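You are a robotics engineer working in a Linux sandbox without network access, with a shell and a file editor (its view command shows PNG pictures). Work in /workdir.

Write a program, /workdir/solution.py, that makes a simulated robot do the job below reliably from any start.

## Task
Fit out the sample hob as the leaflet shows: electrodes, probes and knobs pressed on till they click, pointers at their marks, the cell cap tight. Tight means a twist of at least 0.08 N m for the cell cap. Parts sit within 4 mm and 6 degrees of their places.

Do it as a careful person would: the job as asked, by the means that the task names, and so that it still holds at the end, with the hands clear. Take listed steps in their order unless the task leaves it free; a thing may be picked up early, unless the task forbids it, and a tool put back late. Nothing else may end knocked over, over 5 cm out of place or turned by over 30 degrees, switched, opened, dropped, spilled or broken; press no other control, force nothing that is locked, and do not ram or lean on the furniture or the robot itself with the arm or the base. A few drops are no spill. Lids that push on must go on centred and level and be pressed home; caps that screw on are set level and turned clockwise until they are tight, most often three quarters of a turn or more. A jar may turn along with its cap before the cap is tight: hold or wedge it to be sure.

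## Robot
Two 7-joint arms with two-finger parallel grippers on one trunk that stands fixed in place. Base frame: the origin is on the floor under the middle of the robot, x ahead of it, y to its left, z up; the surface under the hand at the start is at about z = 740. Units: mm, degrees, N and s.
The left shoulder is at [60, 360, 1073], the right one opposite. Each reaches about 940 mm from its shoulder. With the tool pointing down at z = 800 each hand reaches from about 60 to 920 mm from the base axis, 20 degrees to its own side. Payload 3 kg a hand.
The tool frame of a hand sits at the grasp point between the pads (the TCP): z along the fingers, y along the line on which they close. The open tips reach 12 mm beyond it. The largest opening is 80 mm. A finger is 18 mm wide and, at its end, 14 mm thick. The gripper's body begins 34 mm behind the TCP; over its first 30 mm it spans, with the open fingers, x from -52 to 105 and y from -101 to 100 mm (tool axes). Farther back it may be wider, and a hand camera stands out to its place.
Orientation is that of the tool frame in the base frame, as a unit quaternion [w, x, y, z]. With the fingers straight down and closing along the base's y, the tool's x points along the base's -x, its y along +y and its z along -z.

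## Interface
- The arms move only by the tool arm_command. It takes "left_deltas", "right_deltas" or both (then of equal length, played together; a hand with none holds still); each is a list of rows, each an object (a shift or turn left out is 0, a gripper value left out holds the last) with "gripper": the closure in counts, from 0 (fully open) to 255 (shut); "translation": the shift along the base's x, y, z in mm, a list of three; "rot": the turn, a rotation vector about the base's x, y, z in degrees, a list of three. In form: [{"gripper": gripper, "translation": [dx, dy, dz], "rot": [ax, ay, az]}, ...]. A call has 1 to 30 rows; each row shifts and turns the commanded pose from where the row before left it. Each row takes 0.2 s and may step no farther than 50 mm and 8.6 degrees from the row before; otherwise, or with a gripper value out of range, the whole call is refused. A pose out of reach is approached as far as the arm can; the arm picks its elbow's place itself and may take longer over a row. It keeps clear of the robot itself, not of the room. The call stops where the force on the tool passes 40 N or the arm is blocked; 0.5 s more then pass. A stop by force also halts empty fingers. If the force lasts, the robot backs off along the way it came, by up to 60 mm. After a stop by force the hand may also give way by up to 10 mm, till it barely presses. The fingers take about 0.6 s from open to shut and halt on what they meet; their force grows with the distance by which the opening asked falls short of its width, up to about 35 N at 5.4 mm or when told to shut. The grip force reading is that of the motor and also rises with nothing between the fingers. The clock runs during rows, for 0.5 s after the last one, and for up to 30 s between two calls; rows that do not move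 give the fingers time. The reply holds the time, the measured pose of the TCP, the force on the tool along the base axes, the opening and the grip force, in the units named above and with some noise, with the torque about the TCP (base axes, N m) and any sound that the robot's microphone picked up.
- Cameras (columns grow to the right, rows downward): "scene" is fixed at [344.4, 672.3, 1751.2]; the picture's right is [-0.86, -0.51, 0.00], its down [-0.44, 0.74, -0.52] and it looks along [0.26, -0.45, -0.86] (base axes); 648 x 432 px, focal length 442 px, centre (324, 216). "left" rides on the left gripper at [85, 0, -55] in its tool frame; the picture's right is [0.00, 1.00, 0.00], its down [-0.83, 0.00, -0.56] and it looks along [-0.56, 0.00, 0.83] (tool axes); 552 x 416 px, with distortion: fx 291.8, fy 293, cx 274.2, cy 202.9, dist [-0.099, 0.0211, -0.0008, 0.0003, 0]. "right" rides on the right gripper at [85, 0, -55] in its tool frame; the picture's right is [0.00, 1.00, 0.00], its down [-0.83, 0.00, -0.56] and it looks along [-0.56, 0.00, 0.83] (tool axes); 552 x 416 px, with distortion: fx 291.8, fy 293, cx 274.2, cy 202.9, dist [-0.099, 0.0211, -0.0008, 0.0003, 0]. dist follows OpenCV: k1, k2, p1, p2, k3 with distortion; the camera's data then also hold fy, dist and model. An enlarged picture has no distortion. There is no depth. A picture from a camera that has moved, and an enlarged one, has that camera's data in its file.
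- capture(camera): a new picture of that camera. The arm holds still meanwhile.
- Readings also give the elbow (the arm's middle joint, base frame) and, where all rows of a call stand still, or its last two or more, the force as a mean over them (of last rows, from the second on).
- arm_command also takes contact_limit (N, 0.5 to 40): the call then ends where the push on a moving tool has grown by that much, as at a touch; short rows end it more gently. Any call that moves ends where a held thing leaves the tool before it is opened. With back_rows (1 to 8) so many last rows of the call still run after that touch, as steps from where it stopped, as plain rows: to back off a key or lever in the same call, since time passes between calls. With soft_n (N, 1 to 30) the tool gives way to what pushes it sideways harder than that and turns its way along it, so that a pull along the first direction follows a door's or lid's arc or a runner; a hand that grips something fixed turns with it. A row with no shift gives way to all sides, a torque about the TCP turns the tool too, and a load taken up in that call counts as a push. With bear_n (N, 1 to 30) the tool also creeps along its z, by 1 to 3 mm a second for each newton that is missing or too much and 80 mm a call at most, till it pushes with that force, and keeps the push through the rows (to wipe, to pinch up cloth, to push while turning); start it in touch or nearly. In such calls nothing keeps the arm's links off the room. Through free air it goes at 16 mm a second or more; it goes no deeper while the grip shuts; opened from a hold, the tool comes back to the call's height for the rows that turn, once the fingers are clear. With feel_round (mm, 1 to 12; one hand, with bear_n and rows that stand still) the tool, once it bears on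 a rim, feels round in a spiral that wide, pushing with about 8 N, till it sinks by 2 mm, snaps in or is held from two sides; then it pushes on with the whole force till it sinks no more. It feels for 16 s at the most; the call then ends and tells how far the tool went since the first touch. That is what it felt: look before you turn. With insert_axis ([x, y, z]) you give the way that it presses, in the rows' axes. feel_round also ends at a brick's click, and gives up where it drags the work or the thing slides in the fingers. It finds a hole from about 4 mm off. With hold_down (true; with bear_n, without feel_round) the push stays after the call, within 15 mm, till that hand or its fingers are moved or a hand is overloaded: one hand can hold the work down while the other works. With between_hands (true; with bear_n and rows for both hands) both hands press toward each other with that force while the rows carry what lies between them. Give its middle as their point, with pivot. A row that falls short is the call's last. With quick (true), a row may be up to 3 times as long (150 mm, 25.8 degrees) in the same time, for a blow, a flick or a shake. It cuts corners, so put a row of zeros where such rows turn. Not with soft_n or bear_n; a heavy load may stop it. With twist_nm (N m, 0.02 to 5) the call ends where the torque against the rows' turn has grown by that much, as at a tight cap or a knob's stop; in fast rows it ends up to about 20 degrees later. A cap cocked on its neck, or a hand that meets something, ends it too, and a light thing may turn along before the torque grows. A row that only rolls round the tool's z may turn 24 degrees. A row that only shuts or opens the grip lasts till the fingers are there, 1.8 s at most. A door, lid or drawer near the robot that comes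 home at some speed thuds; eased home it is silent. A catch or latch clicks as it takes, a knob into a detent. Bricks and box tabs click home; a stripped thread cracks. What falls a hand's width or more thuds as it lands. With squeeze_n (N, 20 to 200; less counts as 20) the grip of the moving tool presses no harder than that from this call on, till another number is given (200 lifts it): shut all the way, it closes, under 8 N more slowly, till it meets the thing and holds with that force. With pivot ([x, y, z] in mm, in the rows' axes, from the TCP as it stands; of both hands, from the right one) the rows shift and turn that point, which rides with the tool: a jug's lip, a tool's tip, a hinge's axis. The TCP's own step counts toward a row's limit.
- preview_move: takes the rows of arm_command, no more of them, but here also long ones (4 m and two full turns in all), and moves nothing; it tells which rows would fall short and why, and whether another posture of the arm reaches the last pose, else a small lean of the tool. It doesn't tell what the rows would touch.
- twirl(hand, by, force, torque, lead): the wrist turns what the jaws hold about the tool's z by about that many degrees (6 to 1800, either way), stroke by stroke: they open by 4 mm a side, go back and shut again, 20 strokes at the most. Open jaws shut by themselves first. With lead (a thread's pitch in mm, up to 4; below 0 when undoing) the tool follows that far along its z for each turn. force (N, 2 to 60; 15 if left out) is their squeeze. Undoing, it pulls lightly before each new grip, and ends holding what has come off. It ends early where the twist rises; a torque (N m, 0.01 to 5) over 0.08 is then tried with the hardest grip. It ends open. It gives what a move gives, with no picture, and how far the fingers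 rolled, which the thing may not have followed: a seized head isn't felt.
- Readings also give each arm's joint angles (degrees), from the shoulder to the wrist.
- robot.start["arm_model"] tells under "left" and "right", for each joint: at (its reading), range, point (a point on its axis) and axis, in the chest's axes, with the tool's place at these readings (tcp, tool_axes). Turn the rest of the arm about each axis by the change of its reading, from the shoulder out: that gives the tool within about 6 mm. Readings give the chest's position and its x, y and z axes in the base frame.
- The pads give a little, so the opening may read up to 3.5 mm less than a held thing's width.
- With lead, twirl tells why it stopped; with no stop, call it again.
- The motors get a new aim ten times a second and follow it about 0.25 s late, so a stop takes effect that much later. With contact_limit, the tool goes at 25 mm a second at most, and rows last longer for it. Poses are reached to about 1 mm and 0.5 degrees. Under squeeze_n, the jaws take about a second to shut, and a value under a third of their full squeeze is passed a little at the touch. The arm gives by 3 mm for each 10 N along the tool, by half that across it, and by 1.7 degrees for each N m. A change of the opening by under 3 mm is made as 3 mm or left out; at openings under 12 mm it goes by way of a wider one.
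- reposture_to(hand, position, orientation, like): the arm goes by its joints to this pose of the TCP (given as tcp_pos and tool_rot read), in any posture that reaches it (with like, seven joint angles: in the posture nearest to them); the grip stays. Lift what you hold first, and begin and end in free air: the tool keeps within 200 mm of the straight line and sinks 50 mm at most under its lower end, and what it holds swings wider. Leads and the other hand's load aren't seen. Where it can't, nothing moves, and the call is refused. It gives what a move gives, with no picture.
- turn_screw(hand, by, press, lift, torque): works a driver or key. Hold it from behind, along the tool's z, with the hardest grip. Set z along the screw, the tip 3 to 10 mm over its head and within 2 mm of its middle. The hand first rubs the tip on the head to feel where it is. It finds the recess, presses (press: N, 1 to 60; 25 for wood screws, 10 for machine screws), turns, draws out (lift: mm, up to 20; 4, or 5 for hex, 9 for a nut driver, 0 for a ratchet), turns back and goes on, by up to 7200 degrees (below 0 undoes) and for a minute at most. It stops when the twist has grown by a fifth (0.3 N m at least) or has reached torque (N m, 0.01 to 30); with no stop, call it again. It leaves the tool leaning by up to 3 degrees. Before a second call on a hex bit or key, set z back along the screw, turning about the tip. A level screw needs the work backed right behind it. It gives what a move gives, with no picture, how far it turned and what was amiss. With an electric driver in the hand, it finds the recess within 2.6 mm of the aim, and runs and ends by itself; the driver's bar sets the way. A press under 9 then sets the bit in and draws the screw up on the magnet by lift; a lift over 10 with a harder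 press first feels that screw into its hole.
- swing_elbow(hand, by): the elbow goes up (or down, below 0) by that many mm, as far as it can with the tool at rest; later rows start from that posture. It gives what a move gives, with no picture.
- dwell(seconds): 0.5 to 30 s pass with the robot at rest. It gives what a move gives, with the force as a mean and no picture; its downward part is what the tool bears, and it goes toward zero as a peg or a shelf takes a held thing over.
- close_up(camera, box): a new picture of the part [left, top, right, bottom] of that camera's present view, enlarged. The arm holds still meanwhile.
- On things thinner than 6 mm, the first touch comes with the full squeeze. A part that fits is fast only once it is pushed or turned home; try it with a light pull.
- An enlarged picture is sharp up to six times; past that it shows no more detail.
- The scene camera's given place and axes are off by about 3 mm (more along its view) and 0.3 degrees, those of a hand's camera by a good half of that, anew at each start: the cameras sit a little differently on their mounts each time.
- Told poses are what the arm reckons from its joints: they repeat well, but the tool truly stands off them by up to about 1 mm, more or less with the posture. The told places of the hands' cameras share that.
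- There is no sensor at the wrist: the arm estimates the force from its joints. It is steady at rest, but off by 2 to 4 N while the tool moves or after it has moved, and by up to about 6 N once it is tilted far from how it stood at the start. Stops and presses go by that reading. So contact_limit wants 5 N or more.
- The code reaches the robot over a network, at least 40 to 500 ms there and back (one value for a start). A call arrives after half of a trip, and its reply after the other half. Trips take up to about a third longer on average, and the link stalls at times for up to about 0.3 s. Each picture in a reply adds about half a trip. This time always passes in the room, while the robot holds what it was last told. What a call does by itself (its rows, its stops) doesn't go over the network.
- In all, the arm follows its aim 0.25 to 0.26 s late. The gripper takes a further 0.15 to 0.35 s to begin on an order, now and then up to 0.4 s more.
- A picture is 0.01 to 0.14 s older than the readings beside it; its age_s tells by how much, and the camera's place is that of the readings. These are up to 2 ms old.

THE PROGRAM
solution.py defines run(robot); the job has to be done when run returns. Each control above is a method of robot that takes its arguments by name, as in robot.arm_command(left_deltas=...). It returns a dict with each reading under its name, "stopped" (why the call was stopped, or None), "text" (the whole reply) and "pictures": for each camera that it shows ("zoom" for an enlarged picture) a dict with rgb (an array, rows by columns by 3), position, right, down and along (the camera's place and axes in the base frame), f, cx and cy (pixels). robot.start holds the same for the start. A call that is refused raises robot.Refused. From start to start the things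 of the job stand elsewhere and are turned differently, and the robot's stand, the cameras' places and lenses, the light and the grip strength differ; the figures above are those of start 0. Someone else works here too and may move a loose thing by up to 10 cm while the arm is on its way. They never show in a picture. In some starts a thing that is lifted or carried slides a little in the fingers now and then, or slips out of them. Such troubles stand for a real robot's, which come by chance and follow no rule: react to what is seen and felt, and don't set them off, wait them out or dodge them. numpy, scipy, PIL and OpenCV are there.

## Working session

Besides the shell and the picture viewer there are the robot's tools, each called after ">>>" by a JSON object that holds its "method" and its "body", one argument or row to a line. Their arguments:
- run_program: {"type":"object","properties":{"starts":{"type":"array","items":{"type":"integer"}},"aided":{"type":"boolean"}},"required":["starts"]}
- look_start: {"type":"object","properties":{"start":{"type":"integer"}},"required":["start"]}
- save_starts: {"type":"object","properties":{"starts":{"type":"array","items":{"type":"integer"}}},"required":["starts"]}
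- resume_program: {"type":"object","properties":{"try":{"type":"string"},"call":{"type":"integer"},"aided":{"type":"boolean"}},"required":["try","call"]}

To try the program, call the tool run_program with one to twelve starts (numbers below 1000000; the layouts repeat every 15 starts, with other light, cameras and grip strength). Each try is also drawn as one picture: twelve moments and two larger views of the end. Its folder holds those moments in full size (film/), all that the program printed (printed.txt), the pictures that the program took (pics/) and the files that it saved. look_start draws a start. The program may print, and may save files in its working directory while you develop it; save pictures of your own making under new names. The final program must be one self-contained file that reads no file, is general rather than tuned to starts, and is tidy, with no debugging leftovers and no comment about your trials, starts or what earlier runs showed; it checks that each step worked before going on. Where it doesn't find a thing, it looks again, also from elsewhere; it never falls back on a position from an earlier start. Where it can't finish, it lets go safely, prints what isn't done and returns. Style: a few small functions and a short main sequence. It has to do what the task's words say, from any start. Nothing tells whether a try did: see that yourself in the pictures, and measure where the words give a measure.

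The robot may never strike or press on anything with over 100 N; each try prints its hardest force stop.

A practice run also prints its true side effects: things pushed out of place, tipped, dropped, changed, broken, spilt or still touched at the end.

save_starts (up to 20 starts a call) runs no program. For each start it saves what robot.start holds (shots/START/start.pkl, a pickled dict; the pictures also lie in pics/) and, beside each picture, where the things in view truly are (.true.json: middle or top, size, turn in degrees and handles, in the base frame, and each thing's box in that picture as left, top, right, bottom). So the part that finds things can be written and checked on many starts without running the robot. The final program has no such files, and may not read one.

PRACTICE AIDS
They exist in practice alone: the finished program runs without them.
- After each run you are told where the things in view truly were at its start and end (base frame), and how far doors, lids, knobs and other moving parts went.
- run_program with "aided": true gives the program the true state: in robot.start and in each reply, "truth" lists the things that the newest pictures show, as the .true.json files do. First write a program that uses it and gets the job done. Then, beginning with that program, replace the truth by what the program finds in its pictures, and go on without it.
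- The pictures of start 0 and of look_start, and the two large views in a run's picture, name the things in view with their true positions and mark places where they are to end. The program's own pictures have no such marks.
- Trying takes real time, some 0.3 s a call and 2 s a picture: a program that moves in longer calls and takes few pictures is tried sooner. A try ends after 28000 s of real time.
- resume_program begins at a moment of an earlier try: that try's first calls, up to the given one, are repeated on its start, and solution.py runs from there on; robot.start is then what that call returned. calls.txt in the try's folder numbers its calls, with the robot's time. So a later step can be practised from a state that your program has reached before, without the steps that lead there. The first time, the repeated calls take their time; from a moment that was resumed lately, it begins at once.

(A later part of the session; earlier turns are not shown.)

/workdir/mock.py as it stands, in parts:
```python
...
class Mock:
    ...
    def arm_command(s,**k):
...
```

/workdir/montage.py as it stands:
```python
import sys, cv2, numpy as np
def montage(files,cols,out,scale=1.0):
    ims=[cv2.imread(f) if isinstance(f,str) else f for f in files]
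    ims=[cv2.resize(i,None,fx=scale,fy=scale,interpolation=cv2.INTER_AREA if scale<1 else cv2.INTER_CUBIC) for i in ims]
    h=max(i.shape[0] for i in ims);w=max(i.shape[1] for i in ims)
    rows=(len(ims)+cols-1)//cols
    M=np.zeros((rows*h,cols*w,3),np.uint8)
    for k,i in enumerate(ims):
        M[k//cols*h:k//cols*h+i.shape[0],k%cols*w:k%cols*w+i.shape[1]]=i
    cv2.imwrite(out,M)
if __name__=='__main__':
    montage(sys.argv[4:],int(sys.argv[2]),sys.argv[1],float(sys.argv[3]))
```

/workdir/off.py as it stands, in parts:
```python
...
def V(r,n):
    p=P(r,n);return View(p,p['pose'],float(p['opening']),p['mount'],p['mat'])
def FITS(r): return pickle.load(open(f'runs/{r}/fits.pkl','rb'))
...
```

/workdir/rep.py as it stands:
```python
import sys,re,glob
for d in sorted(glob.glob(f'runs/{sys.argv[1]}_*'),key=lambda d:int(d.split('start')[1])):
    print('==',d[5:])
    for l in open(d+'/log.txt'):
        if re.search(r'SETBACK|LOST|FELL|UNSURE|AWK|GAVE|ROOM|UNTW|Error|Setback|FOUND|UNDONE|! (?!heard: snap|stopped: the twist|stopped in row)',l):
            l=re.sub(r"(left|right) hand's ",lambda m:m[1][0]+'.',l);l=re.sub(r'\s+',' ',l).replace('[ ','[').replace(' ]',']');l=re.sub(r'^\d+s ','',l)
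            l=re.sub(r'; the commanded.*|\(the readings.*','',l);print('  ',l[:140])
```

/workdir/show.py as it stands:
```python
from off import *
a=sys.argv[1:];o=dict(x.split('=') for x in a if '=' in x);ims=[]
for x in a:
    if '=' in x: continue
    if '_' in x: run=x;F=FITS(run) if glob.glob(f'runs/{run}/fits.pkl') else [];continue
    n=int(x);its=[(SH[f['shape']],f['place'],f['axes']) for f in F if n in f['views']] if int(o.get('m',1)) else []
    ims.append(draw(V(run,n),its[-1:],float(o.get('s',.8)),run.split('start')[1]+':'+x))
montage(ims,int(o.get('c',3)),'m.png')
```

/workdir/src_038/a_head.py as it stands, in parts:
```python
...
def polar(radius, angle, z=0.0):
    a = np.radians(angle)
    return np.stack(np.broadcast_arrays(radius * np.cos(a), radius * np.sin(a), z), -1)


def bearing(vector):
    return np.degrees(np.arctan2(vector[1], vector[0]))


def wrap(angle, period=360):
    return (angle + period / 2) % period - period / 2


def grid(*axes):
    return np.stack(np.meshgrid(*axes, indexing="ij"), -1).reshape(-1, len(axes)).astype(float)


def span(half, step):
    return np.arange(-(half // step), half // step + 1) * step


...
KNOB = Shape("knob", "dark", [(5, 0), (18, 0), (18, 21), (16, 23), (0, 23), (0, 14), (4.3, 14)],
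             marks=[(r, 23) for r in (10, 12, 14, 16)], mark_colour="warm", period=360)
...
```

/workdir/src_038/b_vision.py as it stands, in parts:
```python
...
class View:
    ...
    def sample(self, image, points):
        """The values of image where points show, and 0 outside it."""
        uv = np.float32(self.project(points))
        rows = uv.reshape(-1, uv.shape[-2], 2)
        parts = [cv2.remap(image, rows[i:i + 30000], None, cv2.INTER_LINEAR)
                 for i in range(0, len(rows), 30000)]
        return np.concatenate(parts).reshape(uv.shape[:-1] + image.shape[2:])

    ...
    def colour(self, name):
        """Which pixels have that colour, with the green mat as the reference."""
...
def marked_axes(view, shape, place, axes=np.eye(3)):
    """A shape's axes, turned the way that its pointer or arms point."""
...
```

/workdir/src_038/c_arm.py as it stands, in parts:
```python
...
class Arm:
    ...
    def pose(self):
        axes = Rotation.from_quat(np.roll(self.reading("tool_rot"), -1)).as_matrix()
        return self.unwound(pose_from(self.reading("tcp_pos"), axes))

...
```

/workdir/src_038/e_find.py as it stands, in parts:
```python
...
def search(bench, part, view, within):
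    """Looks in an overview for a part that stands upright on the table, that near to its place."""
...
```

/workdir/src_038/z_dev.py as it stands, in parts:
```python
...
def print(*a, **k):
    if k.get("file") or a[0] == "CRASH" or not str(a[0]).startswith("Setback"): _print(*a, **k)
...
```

View /workdir/m.png

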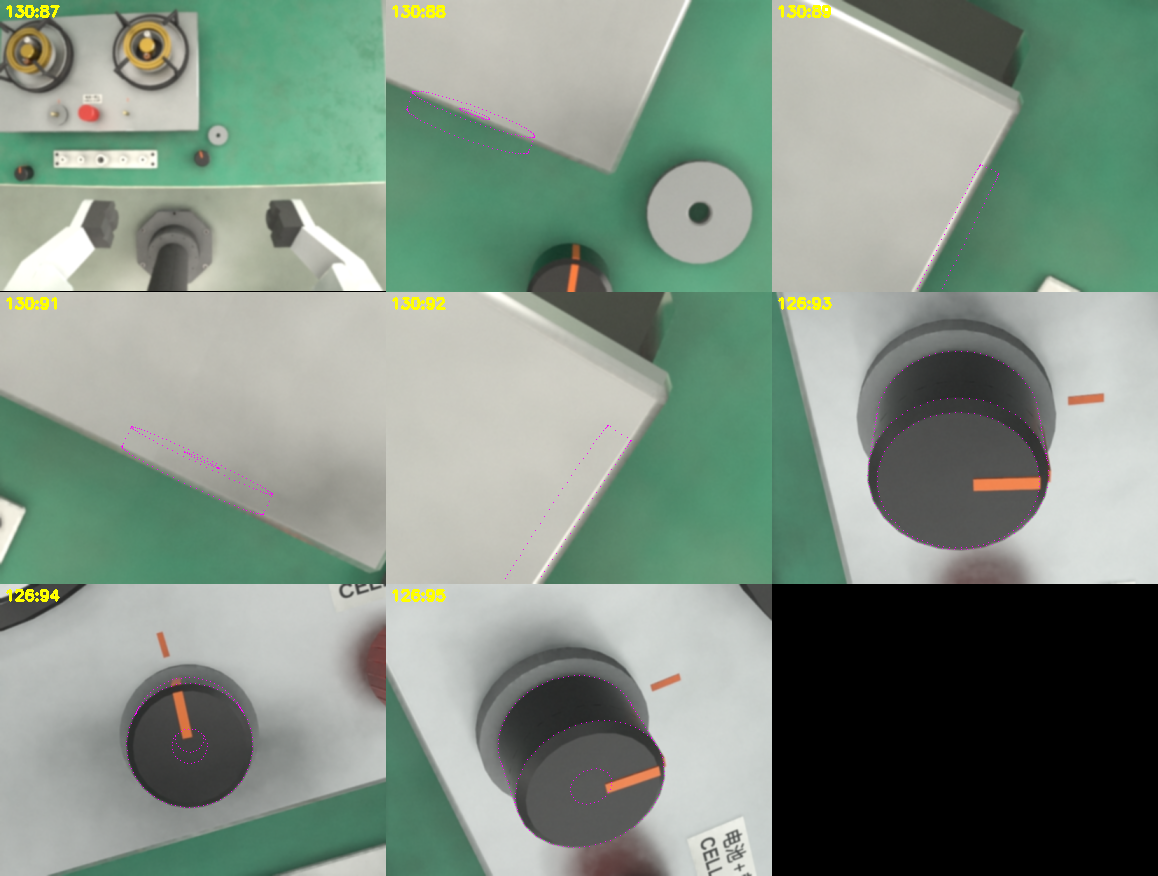

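```bash
cd /workdir && cat > t49.py <<'E'
import re,glob,collections
R=collections.defaultdict(list)
for d in sorted(glob.glob('runs/0[23][0-9]_start*')):
    if int(d[5:8])<27: continue
    try: L=open(d+'/log.txt').read().split('\n')
    except: continue
    for i,l in enumerate(L):
        m=re.search(r"p(\d+) EXAM \w+ hand's (.*?) \[(.*?)\] \[(.*?)\] ([\d.]+) ([\d.]+)",l)
        if m and float(m[6])>.3:
            nxt=[x for x in L[i+1:i+8] if re.search(r'EXAM|HELD|SETBACK|DOWN|ASIDE',x)]
            k=re.search(r'EXAM|HELD|SETBACK|DOWN|ASIDE',nxt[0])[0][0] if nxt else '-'
            R[m[2]].append((float(m[6]),f"{float(m[6]):.2f}"[1:]+f"/{float(m[5]):.0f}{k}"))
for s,v in R.items(): print(s,' '.join(x[1] for x in sorted(v)))
E
python t49.py; cat > t50.py <<'E'
from off import *
for r,n in(('038_start126',93),('038_start126',101),('038_start126',87),('038_start126',92),('038_start126',91)):
    f=[f for f in FITS(r) if n in f['views']][-1];v=V(r,n)
    a=marked_axes(v,KNOB,f['place'],f['axes']);print(n,f['place'],bearing(a[:,0]),v.pose)
E
python t50.py; grep -n -i -E "knob" runs/038_start126/printed.txt | head; python rep.py 038 | grep -A12 -E "start126|start 126" | head -30
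```

```text
electrode .31/132E .32/110E .32/31S .32/34E .32/90E .33/165E .33/80E .34/11E .34/19E .34/30E .34/61E .36/164E .36/16E .36/1E .36/50E .37/175E .37/21E .37/3E .37/85E .38/11E .38/5E .39/14E .39/85E .39/8E .40/17E .40/8E .41/175E .41/178E .41/96E .43/5E .44/4E .46/91E .50/1D .50/1E .51/3E .51/86E .52/0E .53/90D .53/91D .57/108S .60/0E .60/112A .61/107S .62/102A .62/90S .63/107S .63/91S .64/82A .66/92A .66/92A .67/90D .67/91D .67/91D .68/90D .68/90D .68/91A .69/91A .69/91S .71/91A .71/91A .71/91D .71/91D .72/90D .73/0D .73/90D .74/91A .75/91A .76/82A .78/91A .82/91D
centre cap .31/84E .54/0S .55/1H .56/0H .56/0S .57/1H .60/0H .62/0S .63/0S .66/0H .66/0S .66/1H .67/1H .68/0H .69/0H .71/1H .72/0H .73/0H .73/0S .76/0S
crown .33/47S .75/0H .75/15H .78/0H .81/0H .83/0H .85/14H .87/0H .87/0H .88/0H .89/0H .89/0H .89/13H .90/0H .92/0H .92/0H .93/0H
flame ring .73/0H .84/0H .89/0H .89/0H .90/0H .90/0H .92/0H .92/0H .92/0H .92/0H .92/0H .93/0H .93/0H
cell .31/161E .31/176E .31/4E .32/151E .32/2E .33/135E .33/26E .33/6E .34/153E .34/164E .35/176E .35/177E .36/14E .36/167E .37/148E .37/165E .37/177E .37/180E .38/155E .38/166E .38/178E .38/2E .38/4E .38/90E .39/12E .39/132E .39/135E .40/177E .40/33E .41/164E .41/170E .41/173E .42/154S .42/164E .42/166E .42/167E .42/176E .44/161E .44/165E .44/176E .45/139E .45/176E .45/179S .51/9- .52/90E .53/162S .57/165E .64/96A .66/90A .68/89D .68/90A .69/91A .70/88A .70/90A .70/91D .71/91A .72/91A .72/91A .73/90D .76/91A .77/90A .78/86A .78/90A .78/90A .78/90D .78/90D
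cell cap .48/1- .58/0H .62/0H .65/0H .66/0- .68/0H .68/0H .69/0S .70/0S .70/0S
knob seal .41/81E .42/89E .46/84S .48/80S .49/84S .50/85S .63/2H .67/0H .72/0H .73/0H .74/0H .77/0H .78/0H .78/0H .78/1H .79/0H .79/0H .79/0H .79/0H .80/0H
drip pan .34/30E .55/2S .61/2H .73/0H .73/0H .73/0H .74/0H .75/0H .75/0H .75/0H .75/0H .76/0H .76/0H .76/0H .76/0H .76/0H .76/0H .77/0H .77/8H
pan support .39/43S .42/0D .47/1S .48/1H .48/2H .52/2H .53/1S .53/2H .54/2H .55/1H .56/0H .56/0H .56/0H .56/0H .56/0H .56/1H .56/2H .57/0H .57/0H .57/0H .57/0H .57/0H .57/1H .57/2H .58/1H .58/1H .59/0H .59/0H .59/0H .59/0H .59/1H .59/31H .60/0H .60/0H .60/0H .62/0H .62/1H .63/0H .64/0H .64/0H .64/1H .64/1H .65/0H .65/1H .66/0H .66/1H .67/0H .81/0H .81/25H .81/26H .81/30H .82/0H .83/0H .83/0H .84/0H .85/0H .85/0S .86/0S .87/0H .87/0S .87/0S
knob .31/85E .31/86E .31/86E .31/97E .34/178E .46/96S .51/96S .54/96S .59/1H .60/0H .69/180S .73/0H .75/0H .78/0H .78/0S .79/0H .79/11H .80/0H .80/0H .80/0H .81/0H .81/0H .81/0S .82/0H .82/0S .83/0H .84/0H .84/85A .85/0H .88/0H .88/0H .88/0H .89/0H
flame probe .31/2E .32/149E .32/14E .32/155E .32/164E .32/7E .33/20E .34/13E .34/172E .34/175E .35/163E .35/172E .36/169E .36/84E .37/22E .38/177E .41/170E .44/145E .45/90E .48/4E .49/177E .50/0E .50/172E .50/1E .51/11E .52/3E .53/100A .56/89A .58/80A .58/92A .59/0E .59/116A .60/79A .60/90A .61/89S .62/90A .62/90D .63/90S .63/91A .65/91A .65/91A .65/91D .66/91D .67/89S .67/91D .68/89A .68/91A .69/91A .69/91D .69/91D .70/91D .73/91D .75/91A .75/91D .76/91A .76/91D
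93 [684.3 174.5 804.7] -5.217146981554671 [683.8 175.2 905.5 -95.8   0.2  -0.4]
101 [684.4 174.6 804.9] 0.3369988530075149 [ 684.2  175.5  896.1 -118.5    0.1    0.2]
87 [684.9  24.8 804.9] -0.5354876969887122 [685.7  23.7 895.5  -0.9  -0.3   0.5]
92 [685.  176.7 824. ] 7.644986961301578 [685.2 175.  848.4 -88.1   0.   -0.2]
91 [608.6 418.5 740.2] 18.414284554063006 [608.7 419.2 756.2 -70.2  -0.3   0. ]
== 038_start126
   c222 p51 ! heard: thud 
   c222 p51 SETBACK l.flame ring stopped in row 6 (left hand): the held thing left the tool
   c223 p51 FELL l.flame ring [733.5 543.6 861.8] 
   c317 p74 ! fingers rolled: 887.0 
   c317 p74 ! strokes: 7 
   c375 p89 SETBACK l.knob the l.knob doesn't go in 
   c405 p95 SETBACK l.knob the l.knob doesn't sit right 
   c422 p99 ! heard: pop 
== 038_start127
   c291 p67 ! fingers rolled: 886.0 
   c291 p67 ! strokes: 7 
   c318 p74 ! heard: thud 
```

```bash
cd /workdir && python show.py 038_start126 91 92 93 100 c=2 s=1
```

```text
(no output)
```

View /workdir/m.png

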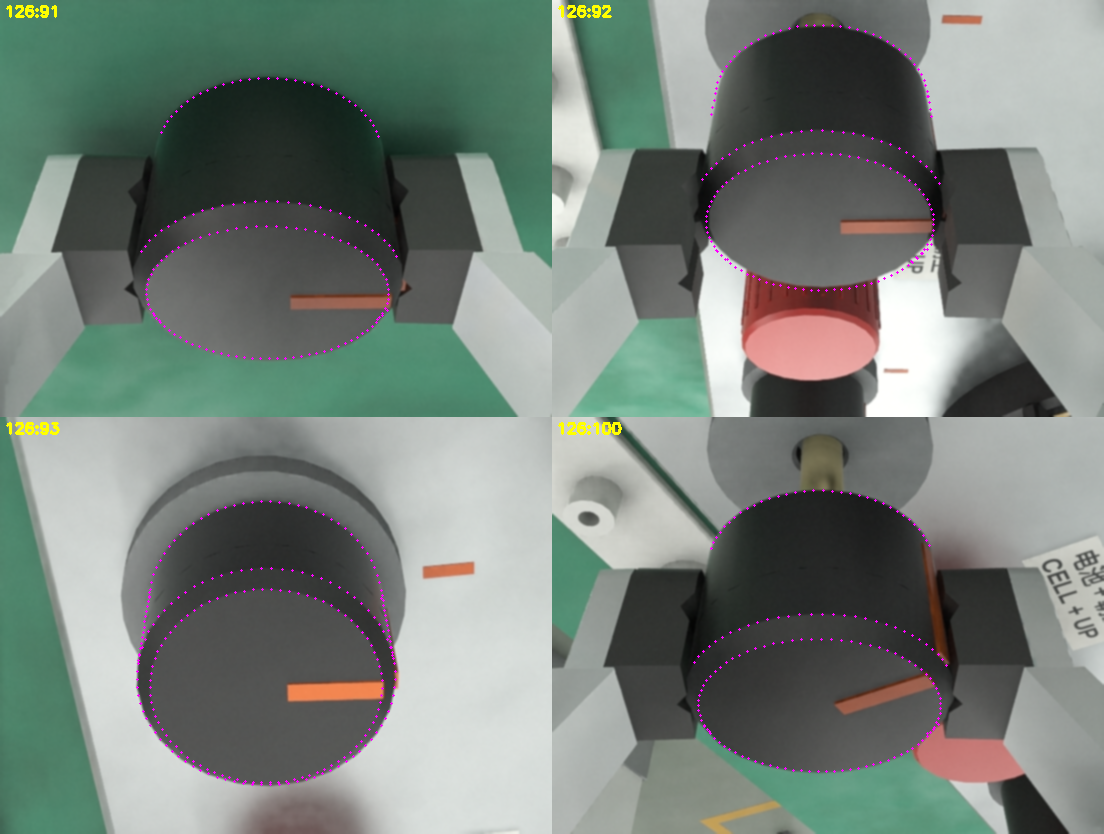

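```bash
cd /workdir && cat > t51.py <<'E'
from off import *
import re
def bar(v,place,axes,z=23):
    g=grid(span(15.5,.25),span(15.5,.25),[z]);g=g[np.hypot(g[:,0],g[:,1])<15]
    w=v.sample(v.colour('warm'),(place+g@axes.T).reshape(-1,1,3))[:,0]
    if w.sum()<20: return np.nan,np.nan,0
    m=w@g/w.sum();d=(g-m)[:,:2];c=(d*w[:,None]).T@d
    a=.5*np.degrees(np.arctan2(2*c[0,1],c[0,0]-c[1,1]))
    a=bearing(m)+wrap(a-bearing(m),180)
    return bearing(axes@polar(1,a)),np.cross(polar(1,a),m)[2],np.hypot(*m[:2])
rows=[]
for d in sorted(glob.glob('runs/03[78]_start*')):
    r=d[5:];F=FITS(r);out=[]
    for l in open(d+'/log.txt'):
        m=re.search(r"p(\d+) (HELD|SEAT|LOC) (\w+) hand's knob \[",l)
        if not m: continue
        n=int(m[1]);f=[f for f in F if n in f['views']][-1];v=V(r,n)
        ax=Rotation.from_matrix(f['axes']).as_matrix()
        try: y=bearing(marked_axes(v,KNOB,f['place'],ax)[:,0])
        except Setback: continue
        b,o,rr=bar(v,f['place'],ax)
        rel=wrap(b-v.pose[3])
        rows.append((m[2],rel,wrap(y-b),o,rr,y,b))
for k in('LOC','HELD','SEAT'):
    A=np.array([r[1:] for r in rows if r[0]==k])
    print(k,len(A))
    for lo in range(-180,180,45):
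        s=A[(A[:,0]>=lo)&(A[:,0]<lo+45)]
        if len(s): print('  rel',lo,len(s),'marks-bar %.1f±%.1f off %.2f±%.2f r %.1f'%(s[:,1].mean(),s[:,1].std(),s[:,2].mean(),s[:,2].std(),s[:,3].mean()))
A=np.array([r[1:] for r in rows if r[0]=='SEAT']);print(A[:,4].round(1),A[:,5].round(1))
E
python t51.py
```

```text
LOC 52
  rel -180 6 marks-bar 0.2±0.1 off 0.04±0.03 r 8.7
  rel -90 9 marks-bar 0.5±0.2 off 0.15±0.03 r 8.9
  rel -45 10 marks-bar 0.3±0.3 off 0.09±0.05 r 8.9
  rel 0 2 marks-bar -0.3±0.1 off -0.12±0.06 r 9.0
  rel 45 2 marks-bar -0.9±0.0 off -0.23±0.00 r 8.9
  rel 90 1 marks-bar -0.8±0.0 off -0.23±0.00 r 8.9
  rel 135 22 marks-bar -0.3±0.2 off -0.09±0.07 r 8.7
HELD 92
  rel -180 12 marks-bar 0.2±0.4 off 0.08±0.15 r 8.6
  rel -90 19 marks-bar 1.2±0.3 off 0.39±0.08 r 8.9
  rel -45 19 marks-bar 0.8±0.4 off 0.26±0.12 r 8.9
  rel 0 2 marks-bar -0.2±0.2 off -0.06±0.05 r 8.9
  rel 45 5 marks-bar -1.4±0.9 off -0.44±0.21 r 9.1
  rel 90 5 marks-bar -1.8±1.1 off -0.65±0.08 r 8.5
  rel 135 30 marks-bar -0.6±0.6 off -0.27±0.18 r 8.7
SEAT 47
  rel -180 4 marks-bar 0.3±0.1 off 0.08±0.04 r 8.7
  rel -90 13 marks-bar 0.7±0.2 off 0.19±0.05 r 8.9
  rel -45 6 marks-bar 0.3±0.2 off 0.11±0.03 r 8.9
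  rel 0 1 marks-bar -0.1±0.0 off -0.01±0.00 r 8.9
  rel 90 3 marks-bar -0.8±0.1 off -0.24±0.03 r 8.9
  rel 135 20 marks-bar -0.2±0.3 off -0.08±0.08 r 8.7
[-0.9 -0.3  0.7  0.4 -0.8 -0.3 -0.6 -0.4 -1.3  0.3 -1.1  0.2 -1.3  0.6 -0.9 -0.  -1.  -0.1 -0.7  0.2 -1.   0.3 -0.6 -0.2 -0.9 -0.4 -0.8 -0.4 -0.5 -5.2  0.3 -0.2 -0.7 -0.1  0.7 -1.4 -0.2 -0.9 -0.4
 -1.9 -3.1 -0.6  0.4 -1.5 -0.2 -0.3  0.1] [-1.7 -0.8  1.   0.4 -1.4 -0.4 -0.5  0.1 -1.9 -0.  -1.8  0.3 -2.   0.9 -1.3  0.2 -1.3 -0.1 -1.2  0.6 -1.8  0.5 -1.  -0.2 -2.  -0.3 -1.3 -0.1 -0.4 -4.4  1.1  0.1 -1.1 -1.3  1.4 -1.9 -0.3 -1.6 -0.5
 -2.5 -2.1 -1.3  1.1 -2.2  0.1 -0.5  0.4]
```

```bash
cd /workdir && cat > t52.py <<'E'
import re,glob,numpy as np,collections
R=collections.defaultdict(list)
for d in sorted(glob.glob('runs/03[0-9]_start*')):
    try: L=open(d+'/log.txt').read().split('\n')
    except: continue
    first=False
    for l in L:
        if ' PLAN ' in l: first=True
        m=re.search(r"HELD \w+ hand's (.*?) \[(.*?)\] \[(.*?)\] ([\d.]+)",l)
        if m:
            s=np.array(m[2].split(),float);w=np.array(m[3].split(),float)
            if not first and (np.linalg.norm(s)>2.5 or float(m[4])<.45): R[m[1]].append(f"{s[0]:.0f},{s[2]:.0f}/{w[1]:.0f}°q{float(m[4])*100:.0f}")
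            first=False
for k,v in R.items(): print(k,len(v),' '.join(v))
E
python t52.py
```

```text
drip pan 13 -0,3/0°q66 -0,3/0°q65 -1,3/-0°q52 -2,2/0°q68 0,3/0°q71 -1,5/1°q69 -0,2/0°q61 1,6/-0°q61 -1,5/-0°q60 1,5/-1°q68 2,6/0°q51 1,8/-0°q53 3,8/1°q55
flame ring 7 -1,7/0°q88 0,5/-0°q89 -1,4/0°q86 0,5/-0°q85 2,-1/-0°q89 0,3/-0°q92 3,4/16°q82
pan support 29 -2,3/-1°q64 -2,5/-1°q63 6,6/6°q73 -9,1/-8°q61 4,4/4°q74 -3,2/-3°q84 6,5/6°q69 -4,3/-4°q65 5,3/6°q73 -4,3/-5°q90 4,5/5°q72 -2,2/-3°q93 2,2/2°q75 3,3/4°q76 -4,3/-4°q88 4,2/3°q77 -5,4/-5°q85 2,2/2°q74 2,2/2°q62 -4,-2/-4°q89 -3,2/-3°q95 2,3/3°q68 2,3/3°q76 -11,2/-9°q63 4,4/4°q62 -3,2/-3°q96 3,2/3°q75 2,2/2°q74 2,3/2°q71
centre cap 7 2,-1/0°q86 0,0/0°q22 7,-4/0°q31 8,-4/0°q33 7,-4/-0°q27 5,-2/0°q31 2,-1/0°q32
crown 1 2,-2/-0°q82
knob 15 2,-0/3°q44 2,-1/1°q40 3,-1/2°q39 -4,1/-5°q48 1,-1/1°q38 1,-1/0°q38 2,-2/-1°q38 0,0/-1°q41 1,-0/1°q38 1,1/2°q41 0,0/-1°q43 1,-1/-1°q42 -0,-0/-0°q43 -8,4/-20°q25 2,8/0°q90
cell cap 1 1,3/4°q70
```

```bash
cd /workdir && grep -E "HELD .* 0\.[0-4][0-9]? open" runs/03[0-9]_start*/log.txt | sed -E "s/runs.//; s/.log.txt:[0-9]+s c[0-9]+//; s/hand's //; s/HELD //; s/\[.*\]//; s/open.*//" | tr '\n' ';'
```

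```text
030_start65 p87 left knob  0.19 ;030_start66 p33 left centre cap  0.24 ;030_start66 p90 right knob  0.41 ;030_start67 p33 left centre cap  0.43 ;030_start67 p61 left pan support  0.42 ;030_start67 p69 left pan support  0.4 ;030_start71 p88 left knob  0.38 ;030_start73 p88 left knob  0.17 ;031_start77 p36 right centre cap  0.22 ;031_start77 p37 right centre cap  0.31 ;031_start77 p38 right centre cap  0.33 ;031_start77 p39 right centre cap  0.27 ;031_start77 p40 right centre cap  0.31 ;031_start77 p41 right centre cap  0.32 ;031_start77 p54 left centre cap  0.03 ;031_start81 p33 left centre cap  0.15 ;031_start81 p86 right knob  0.07 ;031_start82 p43 left centre cap  0.37 ;031_start82 p52 right crown  0.49 ;031_start82 p67 right pan support  0.49 ;031_start82 p85 right knob  0.49 ;031_start82 p86 right knob  0.44 ;031_start82 p87 right knob  0.48 ;031_start82 p88 right knob  0.49 ;031_start82 p89 right knob  0.4 ;031_start82 p90 right knob  0.39 ;031_start82 p91 right knob  0.46 ;031_start82 p93 right knob  0.42 ;031_start82 p94 right knob  0.48 ;031_start82 p95 right knob  0.38 ;031_start82 p96 right knob  0.45 ;031_start82 p97 right knob  0.38 ;031_start82 p98 right knob  0.38 ;031_start82 p99 right knob  0.41 ;031_start82 p101 right knob  0.48 ;031_start82 p102 right knob  0.38 ;031_start82 p103 right knob  0.48 ;031_start82 p104 right knob  0.41 ;031_start82 p105 right knob  0.46 ;031_start82 p106 right knob  0.43 ;031_start82 p107 right knob  0.42 ;031_start82 p110 right knob  0.45 ;031_start82 p111 right knob  0.48 ;031_start82 p112 right knob  0.43 ;031_start82 p113 right knob  0.48 ;031_start82 p114 right knob  0.49 ;031_start82 p117 right knob  0.44 ;031_start83 p32 right centre cap  0.49 ;031_start85 p54 left centre cap  0.06 ;031_start85 p99 right knob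  0.39 ;031_start85 p100 right knob  0.25 ;031_start86 p91 left knob  0.37 ;
```

```bash
cd /workdir && cat src/z_dev.py; awk '$1=="c369"||$1=="c370"||$1=="c371"||$1=="c372"||$1=="c373"||$1=="c374"||$1=="c376"||$1=="c380"||$1=="c381"||$1=="c382"||$1=="c383"' runs/038_start130/moves.txt | cut -c1-260; sed -n 370,373p runs/038_start130/moves.txt | cut -c1-260; grep -h UNTWIST runs/03[5-8]*/log.txt | cut -c1-100
```

```text
import pickle, re, traceback
np.set_printoptions(precision=1, suppress=True, linewidth=200)
LOG = open("log.txt", "w"); CALLS = open("moves.txt", "w"); STATE = {"n": 0, "reply": None}
def note(*a):
    t = STATE.get("t", 0)
    print(f"{t:.0f}s c{STATE.get('c',0)} p{STATE['n']}", *[round(float(x), 2) if isinstance(x, (float, np.floating)) else x for x in a], file=LOG, flush=True)
class Spy:
    def __init__(s, robot): s.r = robot; s.start = robot.start; s.Refused = robot.Refused
    def __getattr__(s, name):
        def call(**k):
            r = getattr(s.r, name)(**k); STATE["reply"] = r; STATE["t"] = r.get("time_s", STATE.get("t", 0)); STATE["c"] = STATE.get("c", 0) + 1
            side = k.get("hand") or ("left" if "left_deltas" in k else "right")
            if "time_s" in r and name not in ("capture", "close_up"): print(STATE["c"], round(r["time_s"]), name[:7], side, len(k.get(side + "_deltas", [])), k.get("contact_limit", ""), *[np.array(r[f"{side}_{x}"]) for x in ("tcp_pos", "wrist_force", "opening", "gripper_force")], np.round(r[side + "_joint angles"]).astype(int), "STOP" if r["stopped"] else "", file=CALLS, flush=True)
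            for l in r["text"].split("\n") if "time_s" in r else ():
                if l.strip() and not re.match(r"(time_s|left_|right_|chest|left joints|right joints)", l) and "as much as was asked" not in l and "stops so far" not in l and "it sank and bears" not in l and "since the first touch" not in l: note("  !", l[:200])
            return r
        return call
_init = View.__init__
def _view(s, picture, pose, opening, mount, mat=None):
    _init(s, picture, pose, opening, mount, mat); STATE["n"] += 1; s.n = STATE["n"]
    pickle.dump(dict(picture, pose=pose, opening=opening, mount=mount, mat=s.mat, truth=STATE["reply"].get("truth")), open(f"v{s.n}.pkl", "wb"))
View.__init__ = _view
_fit = fit_shape
FITS = []
def fit_shape(views, shape, place, axes, freedom, *a, **k):
    f = _fit(views, shape, place, axes, freedom, *a, **k)
    FITS.append(dict(views=[v.n for v in views], shape=shape.name, guess=np.mean(place,0), freedom=freedom, place=f.place, axes=f.axes, mount=f.mount, q=f.quality))
    pickle.dump(FITS, open("fits.pkl", "wb"))
    if shape.name in ("burner", "neck", "shaft") and freedom[2] == 0: note("FIT", shape.name, f.place, f.mount.round(2).tolist(), f.quality)
    return f
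_print = print
def print(*a, **k):
    if k.get("file") or a[0] == "CRASH" or not str(a[0]).startswith("Setback"): _print(*a, **k)
#EXP
_run = run
def run(robot):
    spy = Spy(robot)
    if "truth" in robot.start: spy.close_up(camera="scene", box=[0, 0, 30, 20])
    try: _run(spy)
    except Exception: note(traceback.format_exc()); print("CRASH")
    finally:
        if "truth" in robot.start:
            for box in ([0, 0, 648, 432],):
                note("END", [(t["name"], t["centre"], t["yaw"], t["tilt"]) for t in STATE["reply"].get("truth", [])])
492s c234 p61 UNTWIST [ 140.2  -38.8 -133.8   98.7  -38.3   42.6  -71.9]
1265s c539 p159 UNTWIST [  96.2  -36.5 -107.4  112.3  -39.9   61.9  -49. ]
828s c381 p90 UNTWIST [ 143.2    9.9 -113.9  126.7  -16.3   28.8 -136.5]
488s c247 p59 UNTWIST [ -83.4    9.3   72.7  120.8   -4.1   22.9 -188.7]
```

```bash
cd /workdir && awk '$1>=356 && $1<=384' runs/038_start130/moves.txt | sed -E 's/ +/ /g' | cut -c1-150; echo; awk '$1>=236 && $1<=249' runs/038_start131/moves.txt | sed -E 's/ +/ /g' | cut -c1-150
```

```text
357 764 arm_com right 2 [ 629.9 -222.3 773.5] [2.1 0.6 1. ] 39.8 16.6 [ 34 37 -19 117 23 29 -107] 
358 766 arm_com right 11 [ 655.1 -105. 852.2] [0.3 0.2 0.5] 36.0 0.1 [ 40 35 -19 105 16 43 -101] STOP
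359 768 arm_com left 3 [619.3 559.5 994.8] [ 0.6 0.3 -0.6] 79.9 0.1 [ -29 12 10 114 -3 53 -152] 
360 769 arm_com left 1 [619.2 559.5 994.8] [ 0.8 0.2 -0.8] 79.9 0.0 [ -29 12 10 114 -3 53 -152] 
361 770 arm_com left 1 [ 619.3 559.6 1009. ] [1.7 0.4 0.3] 79.9 0.0 [ -29 11 10 114 -2 55 -153] 
362 771 arm_com right 3 [ 655.1 -105.3 852.3] [1.1 0.1 0.9] 36.0 0.0 [ 40 35 -19 105 16 43 -101] 
363 772 arm_com right 1 [ 655.1 -105.2 852.3] [1.2 0.1 0.9] 47.9 0.0 [ 40 35 -19 105 16 43 -101] 
364 774 arm_com right 3 [ 654.9 -105.4 898. ] [ 1.8 -0.2 0.6] 47.9 0.0 [ 41 30 -20 105 13 47 -100] 
365 777 arm_com right 13 [ 586.5 -105. 1115.9] [ 2.6 -0.6 1.1] 79.9 0.1 [ 46 -7 -18 130 -35 31 -126] 
367 780 arm_com right 6 [ 637.8 -112.8 944.9] [2. 0. 1.2] 79.9 0.0 [ 35 16 -10 127 11 12 -188] 
369 784 arm_com right 15 [ 639.5 -155.2 936.1] [ 1. -0.6 -0.3] 79.9 0.1 [ 48 18 -28 123 20 27 -108] 
371 809 arm_com right 17 [646.3 -65.9 857.9] [2.3 1.4 0.7] 53.0 0.1 [ 76 46 -42 117 58 2 -8] 
372 812 arm_com right 5 6 [645.6 -66.4 810.1] [1.3 0.4 0.8] 53.0 0.0 [ 67 49 -31 113 64 -4 -15] 
373 814 arm_com right 1 [645.4 -66.2 810. ] [1.7 0.3 0.6] 36.0 0.0 [ 67 49 -31 113 64 -4 -15] 
374 815 arm_com left 3 [ 619.3 559.5 1009.8] [0.9 2.7 0.7] 79.9 0.0 [ -29 11 10 113 -2 55 -153] 
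375 816 arm_com left 1 [ 619.3 559.5 1009.8] [0.8 2.6 0.7] 79.9 0.1 [ -29 11 10 113 -2 55 -153] 
376 817 arm_com left 1 [ 619.2 559.4 1024.6] [-0.1 2.8 0.7] 79.9 0.1 [ -29 10 10 112 -2 57 -153] 
377 818 arm_com right 3 [645.4 -66.2 810. ] [1.5 0.3 0.7] 36.0 0.0 [ 67 49 -31 113 64 -4 -15] 
378 820 arm_com right 1 [645.4 -66.2 810. ] [1.6 0.3 0.7] 47.9 0.1 [ 67 49 -31 113 64 -4 -15] 
379 821 arm_com right 3 [645.6 -66.6 854.5] [1.7 1.5 0.3] 47.9 0.1 [ 75 46 -40 117 60 2 -10] 
380 828 arm_com right 28 [ 588.2 -66.4 1117.6] [2.1 0.8 0. ] 79.9 0.0 [ 143 10 -114 127 -16 29 -136] 
382 830 arm_com right 3 [ 588.4 -66.1 1020.2] [2.3 0.6 0.1] 79.9 0.0 [ 143 -13 -112 128 -62 30 -102] 
383 834 repostu right 0 [ 588.3 -66. 1020.3] [2.5 0.8 0.9] 79.9 0.0 [ 42 5 -13 130 -44 21 -113] 
384 836 arm_com right 7 [636.2 -75. 886.7] [2.4 0. 1.3] 79.9 0.1 [ 15 26 9 124 -20 6 -165] 

236 472 arm_com left 1 [721.8 546.7 757.4] [0.2 0.4 0.9] 10.3 26.1 [-35 53 22 90 -27 42 -76] 
238 474 arm_com left 2 [721.8 546.3 777.2] [-0.6 -1.4 -5.1] 10.3 26.1 [-36 51 23 91 -26 43 -76] 
239 476 arm_com left 15 [728.7 510.1 879.5] [-0.7 -1. -0.5] 0.0 18.1 [-35 40 26 94 -21 51 -72] STOP
240 478 arm_com left 3 [728.6 510.3 879.5] [-1.1 -1.7 0.4] 0.0 18.6 [-35 40 26 94 -21 51 -72] 
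241 479 arm_com left 1 [728.6 510.3 879.5] [-1.1 -1.7 0.4] 11.9 0.1 [-35 40 26 94 -21 51 -72] 
242 480 arm_com left 3 [728.3 510. 924.5] [-0.4 0.3 -2.9] 11.9 0.0 [-36 36 28 94 -19 55 -73] 
243 482 arm_com right 3 [ 619.6 -360.5 994.9] [ 0. -0.7 2.3] 79.4 0.2 [ 0 7 0 122 0 52 -145] 
244 483 arm_com right 1 [ 619.6 -360.5 994.9] [ 0.1 -0.7 2.3] 79.4 0.0 [ 0 7 0 122 0 52 -145] 
245 484 arm_com right 1 [ 619.7 -360.7 1009.9] [ 1.9 -0.4 2. ] 79.4 0.0 [ 0 6 0 121 0 54 -145] 
246 488 arm_com left 19 [ 697.9 490. 1116.2] [ 1.9 -1.1 -1.8] 79.9 0.1 [ -83 9 73 121 -4 23 -189] 
248 492 arm_com left 3 [ 698.3 489.6 1019.7] [ 2.1 0.2 -1.5] 79.9 0.1 [ -64 18 52 125 -22 11 -176] 
249 494 repostu left 0 [ 698.4 489.9 1020.1] [ 1.2 -0.2 -2.3] 79.9 0.1 [ -20 11 10 125 20 11 -208] 
```

```bash
cd /workdir && grep -h -E "SETBACK .*(left the tool|left the fingers)" runs/03[01568]_start*/log.txt runs/037_start*/log.txt | sed -E "s/.*SETBACK //; s/hand's //g; s/stopped in row ([0-9]+).*/\1/; s/ the .* left the fingers/ F/" | sort | awk '{n=$NF; $NF=""; a[$0]=a[$0]" "n} END{for(k in a) print k":"a[k]}' | sort; grep -c -E "SETBACK .*left the tool" runs/03[015678]_start*/log.txt | awk -F: '$2>0{sub(/.*start/,"",$1); sub(/\/.*/,"",$1); printf "%s:%s ",$1,$2}'; echo; grep -h "DOWN .*flame ring" runs/03[78]*/log.txt | awk '{printf "%s ", $9}'
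```

```text
left cell cap left cell : 2 2 4 4
left centre cap : 2
left crown : 18 2
left drip pan : 3
left flame ring : 2 2 4 6 9
left pan support : 3 3 8
right centre cap : 1
right crown : 2
right drip pan : 5
right flame ring : 2 4
right knob seal : 10 5 6 6 6 9 9
right pan support : 3 4 8
68:2 72:2 79:1 80:1 81:1 85:1 89:1 94:1 95:1 100:1 101:2 105:1 109:1 110:2 112:1 114:1 116:1 120:2 126:1 127:1 129:1 130:2 131:1 134:2 
1.51 2.68 2.47 2.0 2.25 0.84 1.41 2.13 1.23 1.49 1.73 1.87 1.19 2.21 2.11 2.56 2.57 1.22 1.89 1.36 2.33 2.01 2.2 2.36 2.01 1.95 1.69 1.11 1.23 0.53 1.95 2.71 1.85 1.56 1.9 0.24 1.31 2.53 1.21 1.69 0.92 1.01 2.0 1.38 2.6 1.63 1.74 1.23 
```

```bash
cd /workdir && cat > t53.py <<'E'
import re,glob,numpy as np,collections
for d in sorted(glob.glob('runs/03[015678]_start*'),key=lambda d:int(d.split('start')[1])):
    L=open(d+'/log.txt').read().split('\n');first=False;ev=[];g=''
    for l in L:
        if ' PLAN ' in l: first=True
        m=re.search(r"HELD (\w)\w+ hand's (.*?) \[(.*?)\] \[(.*?)\] ([\d.]+) open ([\d.]+) ([\d.]+)",l)
        if m:
            s=np.array(m[3].split(),float);w=np.array(m[4].split(),float);g=m[7]
            if not first and np.linalg.norm(s)>2.5 and float(m[5])>.5 and abs(w[1])<1.5: ev.append(f"{m[1]}.{m[2].split()[-1]}~{np.linalg.norm(s):.0f}")
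            first=False
        m=re.search(r"SETBACK (\w)\w+ hand's (.*?) (left hand's cell )?stopped in row (\d+).*left the tool",l)
        if m: ev.append(f"{m[1]}.{m[2].split()[-1]}!{m[4]}({float(g or 0):.0f}N)")
    if ev: print(d.split('start')[1],' '.join(ev),end=' | ')
E
python t53.py
```

```text
65 l.pan~3 r.ring~7 | 67 l.support~3 l.support~5 | 68 r.pan!5(34N) l.pan~3 l.ring~5 l.support!3(34N) | 70 r.cap~3 l.pan~3 r.crown~3 | 72 l.cap!2(0N) l.cap!2(0N) | 79 r.crown!2(27N) r.ring~4 | 80 l.ring~5 l.support!8(31N) | 81 r.seal!6(12N) | 82 r.pan~3 l.pan~3 | 84 r.ring~3 | 85 l.cap!2(29N) | 89 l.crown!18(40N) | 94 r.ring~3 l.ring!2(29N) | 95 l.pan~5 r.seal!10(17N) | 100 r.ring!2(30N) | 101 l.support!3(36N) r.support!4(36N) | 103 l.pan~3 | 105 l.cap!4(0N) | 108 r.pan~6 | 109 l.ring!2(42N) | 110 r.cap!1(32N) l.pan!3(33N) | 111 l.pan~5 | 112 l.cap!4(0N) | 113 r.pan~5 l.pan~7 | 114 r.ring!4(33N) | 116 l.crown!2(30N) | 120 r.support!8(31N) r.seal!6(14N) | 126 l.ring!6(28N) l.knob~9 | 127 r.seal!9(17N) | 129 l.pan~9 l.ring!9(43N) | 130 r.seal!9(19N) r.seal!5(16N) | 131 r.pan~9 l.ring!4(26N) | 134 r.support!3(24N) r.seal!6(14N) | 
```

```bash
cd /workdir && for s in left right; do echo $s; for d in runs/03[015678]_start*; do grep -h "HELD $s hand's knob seal" $d/log.txt | head -1 | awk '{printf "%s/%.0f ", $(NF-1), $NF}'; done; echo; done; for s in 031_start81 035_start95 037_start120 038_start127 038_start130 038_start134; do grep -E "right hand's knob seal" runs/$s/log.txt | grep -E "PLAN|FELL|HELD" | head -3 | sed -E "s/(left|right) hand's //g; s/  +/ /g; s/\[ /[/g; s/ \]/]/g; s/^[0-9]+s //; s/knob seal//" | cut -c1-110; done
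```

```text
left
39.4/17 38.9/12 38.5/12 40.4/17 38.6/10 39.3/27 40.3/19 38.6/12 38.8/11 39.7/18 39.0/25 39.1/25 40.0/14 39.7/14 38.9/9 38.4/15 40.3/16 40.2/19 39.3/28 40.7/18 38.6/10 39.3/23 39.4/26 38.5/11 39.8/18 40.3/16 39.2/25 39.8/14 39.6/16 38.6/11 40.3/18 40.6/18 40.0/19 40.5/17 38.4/13 39.8/21 38.5/11 40.5/18 40.5/14 39.8/19 40.8/13 39.8/15 38.6/12 38.4/13 40.7/16 39.8/22 39.6/20 40.7/15 38.3/12 40.6/15 38.6/9 40.5/16 40.0/17 40.4/15 39.8/20 39.9/15 38.9/19 38.6/11 38.7/10 40.5/17 40.2/22 40.0/20 40.1/20 38.6/12 39.8/19 38.1/13 40.1/21 40.0/16 
right
39.8/20 40.3/18 38.4/12 38.5/11 40.0/18 40.0/22 40.3/19 38.5/12 40.5/18 38.6/14 39.0/26 39.1/24 40.1/16 40.5/16 40.6/18 38.4/12 39.6/16 39.9/17 39.0/28 40.7/16 38.6/9 39.3/24 39.4/24 38.4/13 38.8/17 40.6/15 39.2/24 40.0/18 40.4/16 40.5/17 39.7/18 40.3/18 40.0/24 40.5/17 38.4/14 39.8/21 40.3/18 39.5/14 39.5/14 40.0/20 40.8/13 39.8/18 40.3/18 38.4/13 40.3/13 39.4/20 39.9/20 40.7/15 38.4/13 40.5/16 40.5/18 38.7/11 38.9/14 40.7/16 39.8/20 40.2/15 39.8/20 40.3/19 39.0/9 39.6/17 39.9/18 40.0/20 40.1/19 38.9/10 40.0/19 39.6/27 39.3/14 39.1/15 
c312 p72 PLAN  [593.4 -390.6 740.] 0.0 [593.4 -390.6 753.3 45. 0. 0.] 58 right
c316 p73 HELD  [-0.6 -0.8 -0.7] [0. 0.7 0.] 0.87 open 38.4 11.7
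c322 p73 FELL  [629.8 -233.5 836.9]
c337 p79 PLAN  [593.7 -396.7 740.] 0.0 [593.7 -396.7 753.3 45. 0. 0.] 58 right
c341 p80 HELD  [-0.5 -0.2 -0.6] [-0.1 0.2 -0.] 0.86 open 40.5 17.3
c347 p80 FELL  [658.7 -98.9 837.]
c358 p84 PLAN  [589.9 -390.4 740.] 0.0 [589.9 -390.4 753.3 45. 0. 0.] 58 right
c362 p85 HELD  [-0.4 -0.2 -0.5] [-0.1 -0.7 0.] 0.87 open 38.9 14.0
c368 p85 FELL  [619.2 -263.5 837.3]
c312 p73 PLAN  [581.8 -400.2 740.] 0.01 [581.8 -400.2 753.3 45. 0. 0.] 58 right
c316 p74 HELD  [-0.1 0.2 -0.1] [-0.6 0.2 -0.] 0.88 open 39.6 16.6
c322 p74 FELL  [647.2 -128.7 837.2]
c326 p77 PLAN  [586.1 -418.2 740.] 0.01 [586.1 -418.2 753.3 45. 0. 0.] 58 right
c330 p78 HELD  [-0.2 0.5 -0.3] [-0.1 0.2 0.] 0.85 open 40.1 19.1
c336 p78 FELL  [641.8 -163.3 837.]
c325 p75 PLAN  [583.6 -377.1 740.1] 0.01 [583.6 -377.1 753.4 45. 0. 0.] 58 right
c329 p76 HELD  [-0.2 -0.1 -0.3] [0.1 0.3 -0.] 0.86 open 39.3 14.3
c335 p76 FELL  [620.1 -231.2 838.1]
```

```bash
cd /workdir && awk '$1>=326 && $1<=333' runs/038_start130/moves.txt | sed -E 's/ +/ /g' | cut -c1-150; sed -n 326,334p runs/038_start130/calls.txt | cut -c1-200; cat build.sh sub.py; cat x_slip.py | head -60
```

```text
327 691 arm_com right 3 [ 585.9 -418.3 767.3] [0.9 0.6 1.1] 57.5 0.0 [ 16 32 -19 128 27 23 -70] 
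328 692 arm_com right 2 6 [ 586.1 -417.5 752.2] [1.2 0.1 1.4] 57.5 0.0 [ 15 34 -18 128 28 22 -71] 
329 694 arm_com right 1 [ 586.1 -417.4 752.2] [1.4 0.1 1.2] 40.1 19.1 [ 15 34 -18 128 28 22 -71] 
331 696 arm_com right 2 [ 585.8 -417.6 773. ] [ 0.6 -1. -0.1] 40.1 18.3 [ 16 31 -20 129 26 23 -69] 
332 698 arm_com right 16 [ 642.7 -163.4 848.9] [ 1.5 -0.3 0.9] 36.0 0.1 [ 38 31 -20 112 16 39 -37] STOP
333 701 arm_com left 3 [620. 559.7 979.6] [-0.7 1.6 0.5] 79.9 0.0 [ -29 14 10 115 -3 51 -152] 
326 689.1 s close_up
327 690.9 s arm_command
328 692.3 s arm_command
329 693.7 s arm_command
330 694.0 s close_up
331 695.8 s arm_command
332 698.5 s arm_command
333 700.7 s arm_command
334 701.7 s arm_command
#!/bin/bash
cd /workdir
if [ "$1" = final ]; then cat src/[a-f]_*.py | grep -v '^ *note(' > solution.py
elif [ -n "$1" ]; then (cat src/[a-f]_*.py; sed "/^#EXP/r $1" src/z_dev.py) > solution.py
else cat src/[a-f]_*.py src/z_dev.py > solution.py; fi
python -m py_compile solution.py && wc -l solution.py
def sub(f,*pairs):
    s=open(f).read()
    for a,b in zip(pairs[::2],pairs[1::2]):
        assert s.count(a)==1,(f,a,s.count(a)); s=s.replace(a,b)
    open(f,'w').write(s)
NAMES = {'flame probe':'flame probe','electrode':'burner electrode','centre cap':'centre cap','drip pan':'drip pan','crown':'burner crown','flame ring':'flame ring','pan support':'pan support','cell':'igniter cell','cell cap':'cell cap','knob seal':'knob seal','knob':'pointer knob'}
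DROPPED = set(); RNG = []
CHANCE = {PROBE: .35, ELECTRODE: .35, CELL: .6, CENTRE_CAP: .5, CELL_CAP: .6, KNOB: .5, SEAL: .25, RING: .2, CROWN: .25, PAN: .2, SUPPORT: .2}
ONLY = ()
def truth_of(part):
    T = [t for t in STATE["reply"].get("truth", []) if t["name"] == NAMES[part.shape.name]]
    return [(t["centre"], t["tilt"]) for t in T]
_set_down = set_down
def set_down(bench, arm, goal, *more):
    part = arm.load.part
    if not RNG: RNG.append(np.random.default_rng(int(abs(arm.robot.start["pictures"]["scene"]["position"][0]) * 100)))
    if part not in DROPPED and np.linalg.norm(goal.place - part.seat.place) < 1:
        DROPPED.add(part)
        if RNG[0].random() < CHANCE[part.shape]:
            plan = plan_release(arm.load, part.seat, part.shape.turns(15), bench.relief(part), arm.pose)
            play, k = arm.play, int(RNG[0].integers(0, 5))
            def cut(rows, **g):
                rows = rows[:k + 3]; rows[min(k, len(rows) - 1)]["gripper"] = round(255 * (1 - min(80, arm.opening + 14) / 80)); return play(rows, **g)
            arm.play = cut
            with suppress(Setback): travel(bench, arm, raised(plan.pose, 55))
            del arm.play
            arm.play([{}] * 4)
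            note("DROP", part, k)
            raise Setback("dropped on purpose")
    return _set_down(bench, arm, goal, *more)
_examine = examine
def examine(bench, part, middle):
    r = _examine(bench, part, middle); note("TRUTH", truth_of(part)); return r
def persist(bench, job, *parts):
    for tries_left in reversed(range(4)):
        try:
            job(bench, *parts)
            if parts and parts[0] in SLIPPED and job is fit_part: note("RESULT ok", *parts, 3 - tries_left)
            return
        except Setback as trouble:
            note("SETBACK", *parts, trouble); bench.setbacks += 1
            if "purpose" in str(trouble): SLIPPED.add(parts[0])
            for arm in bench.arms: free_hand(bench, arm)
            if "can't find" in str(trouble): break
    note("RESULT FAILED", *parts)
    if parts[0].shape is CELL_CAP: globals()["screw_on"] = lambda *a: None
    parts[0].seated = True
SLIPPED = set()
```

```bash
cd /workdir && cat > solution.py <<'E'
def run(robot):
    def go(rows, tag):
        r = robot.arm_command(right_deltas=rows)
        print(tag, round(r["time_s"], 1), r["right_tcp_pos"], r["right_opening"], r["right_gripper_force"], (r["stopped"] or "")[:60])
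        return r["stopped"]
    if go([{"translation": [0, 0, 10]}] * 10, "up"): return
    if go([{}] * 25, "rest"): return
    for step in (8, 45, 45, 45):
        n = round(230 / step)
        for sign in (1, -1):
            if go([{"translation": [0, sign * step, 0]}] * n, f"step {step}"): return
E
```

```text
(no output)
```

>>> {"method": "resume_program", "body": {
  "try": "038_start130",
  "call": 329,
  "aided": true
}}

```text
start 130: the program ran to its end; ended at 707 s after 3 calls; force stops 0; side effects: none; picture: runs/039_start130/film.png
truly, at the start (base frame, mm): drip pan middle [642.0, 450.0, 747.0], turned -87.0 degrees; burner crown middle [854.0, 636.0, 753.0], turned -79.0 degrees; flame ring middle [703.0, 594.0, 746.0], turned -101.0 degrees; centre cap middle [614.0, 260.0, 748.0], turned -87.0 degrees; pan support middle [835.0, 416.0, 769.0], turned -91.0 degrees; knob seal middle [613.0, 571.0, 743.0], turned -87.0 degrees; drip pan middle [678.0, -242.0, 747.0], turned -87.0 degrees; burner crown middle [884.0, -430.0, 753.0], turned -76.0 degrees; flame ring middle [690.0, -384.0, 746.0], turned -97.0 degrees; centre cap middle [561.0, -58.0, 748.0], turned -118.0 degrees; pan support middle [859.0, -239.0, 769.0], turned -80.0 degrees; knob seal middle [587.0, -418.0, 743.0], turned -96.0 degrees; igniter cell middle [588.0, 100.0, 769.0], turned -90.0 degrees; burner electrode middle [588.0, 195.0, 767.0], turned -90.0 degrees; flame probe middle [588.0, 150.0, 767.0], turned -90.0 degrees; pointer knob middle [554.0, 299.0, 751.0], turned -90.0 degrees
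truly, at the end (base frame, mm): drip pan middle [810.0, 222.0, 805.0], turned -90.0 degrees; burner crown middle [811.0, 222.0, 816.0], turned -79.0 degrees; flame ring middle [811.0, 221.0, 828.0], turned -101.0 degrees; centre cap middle [810.0, 221.0, 828.0], turned -87.0 degrees; pan support middle [811.0, 221.0, 827.0], turned -91.0 degrees; knob seal middle [685.0, 175.0, 801.0], turned -87.0 degrees; drip pan middle [809.0, -23.0, 805.0], turned -91.0 degrees; burner crown middle [810.0, -22.0, 816.0], turned -77.0 degrees; flame ring middle [810.0, -22.0, 828.0], turned -124.0 degrees; centre cap middle [810.0, -21.0, 828.0], turned -118.0 degrees; pan support middle [810.0, -23.0, 827.0], turned -90.0 degrees; knob seal middle [586.0, -259.0, 743.0], turned -110.0 degrees; igniter cell middle [685.0, 100.0, 797.0], turned -80.0 degrees; burner electrode middle [832.0, 222.0, 822.0], turned -119.0 degrees; flame probe middle [789.0, 222.0, 822.0], turned -95.0 degrees; pointer knob middle [554.0, 299.0, 751.0], turned -90.0 degrees
up 696.5 [585.8, -417.7, 853.3] 40.1 18.8 
rest 702.3 [585.9, -417.6, 853.2] 40.1 18.8 
step 8 707.3 [585.9, -246.3, 853.6] 36.0 0.0 stopped in row 22 (right hand): the held thing left the tool
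```

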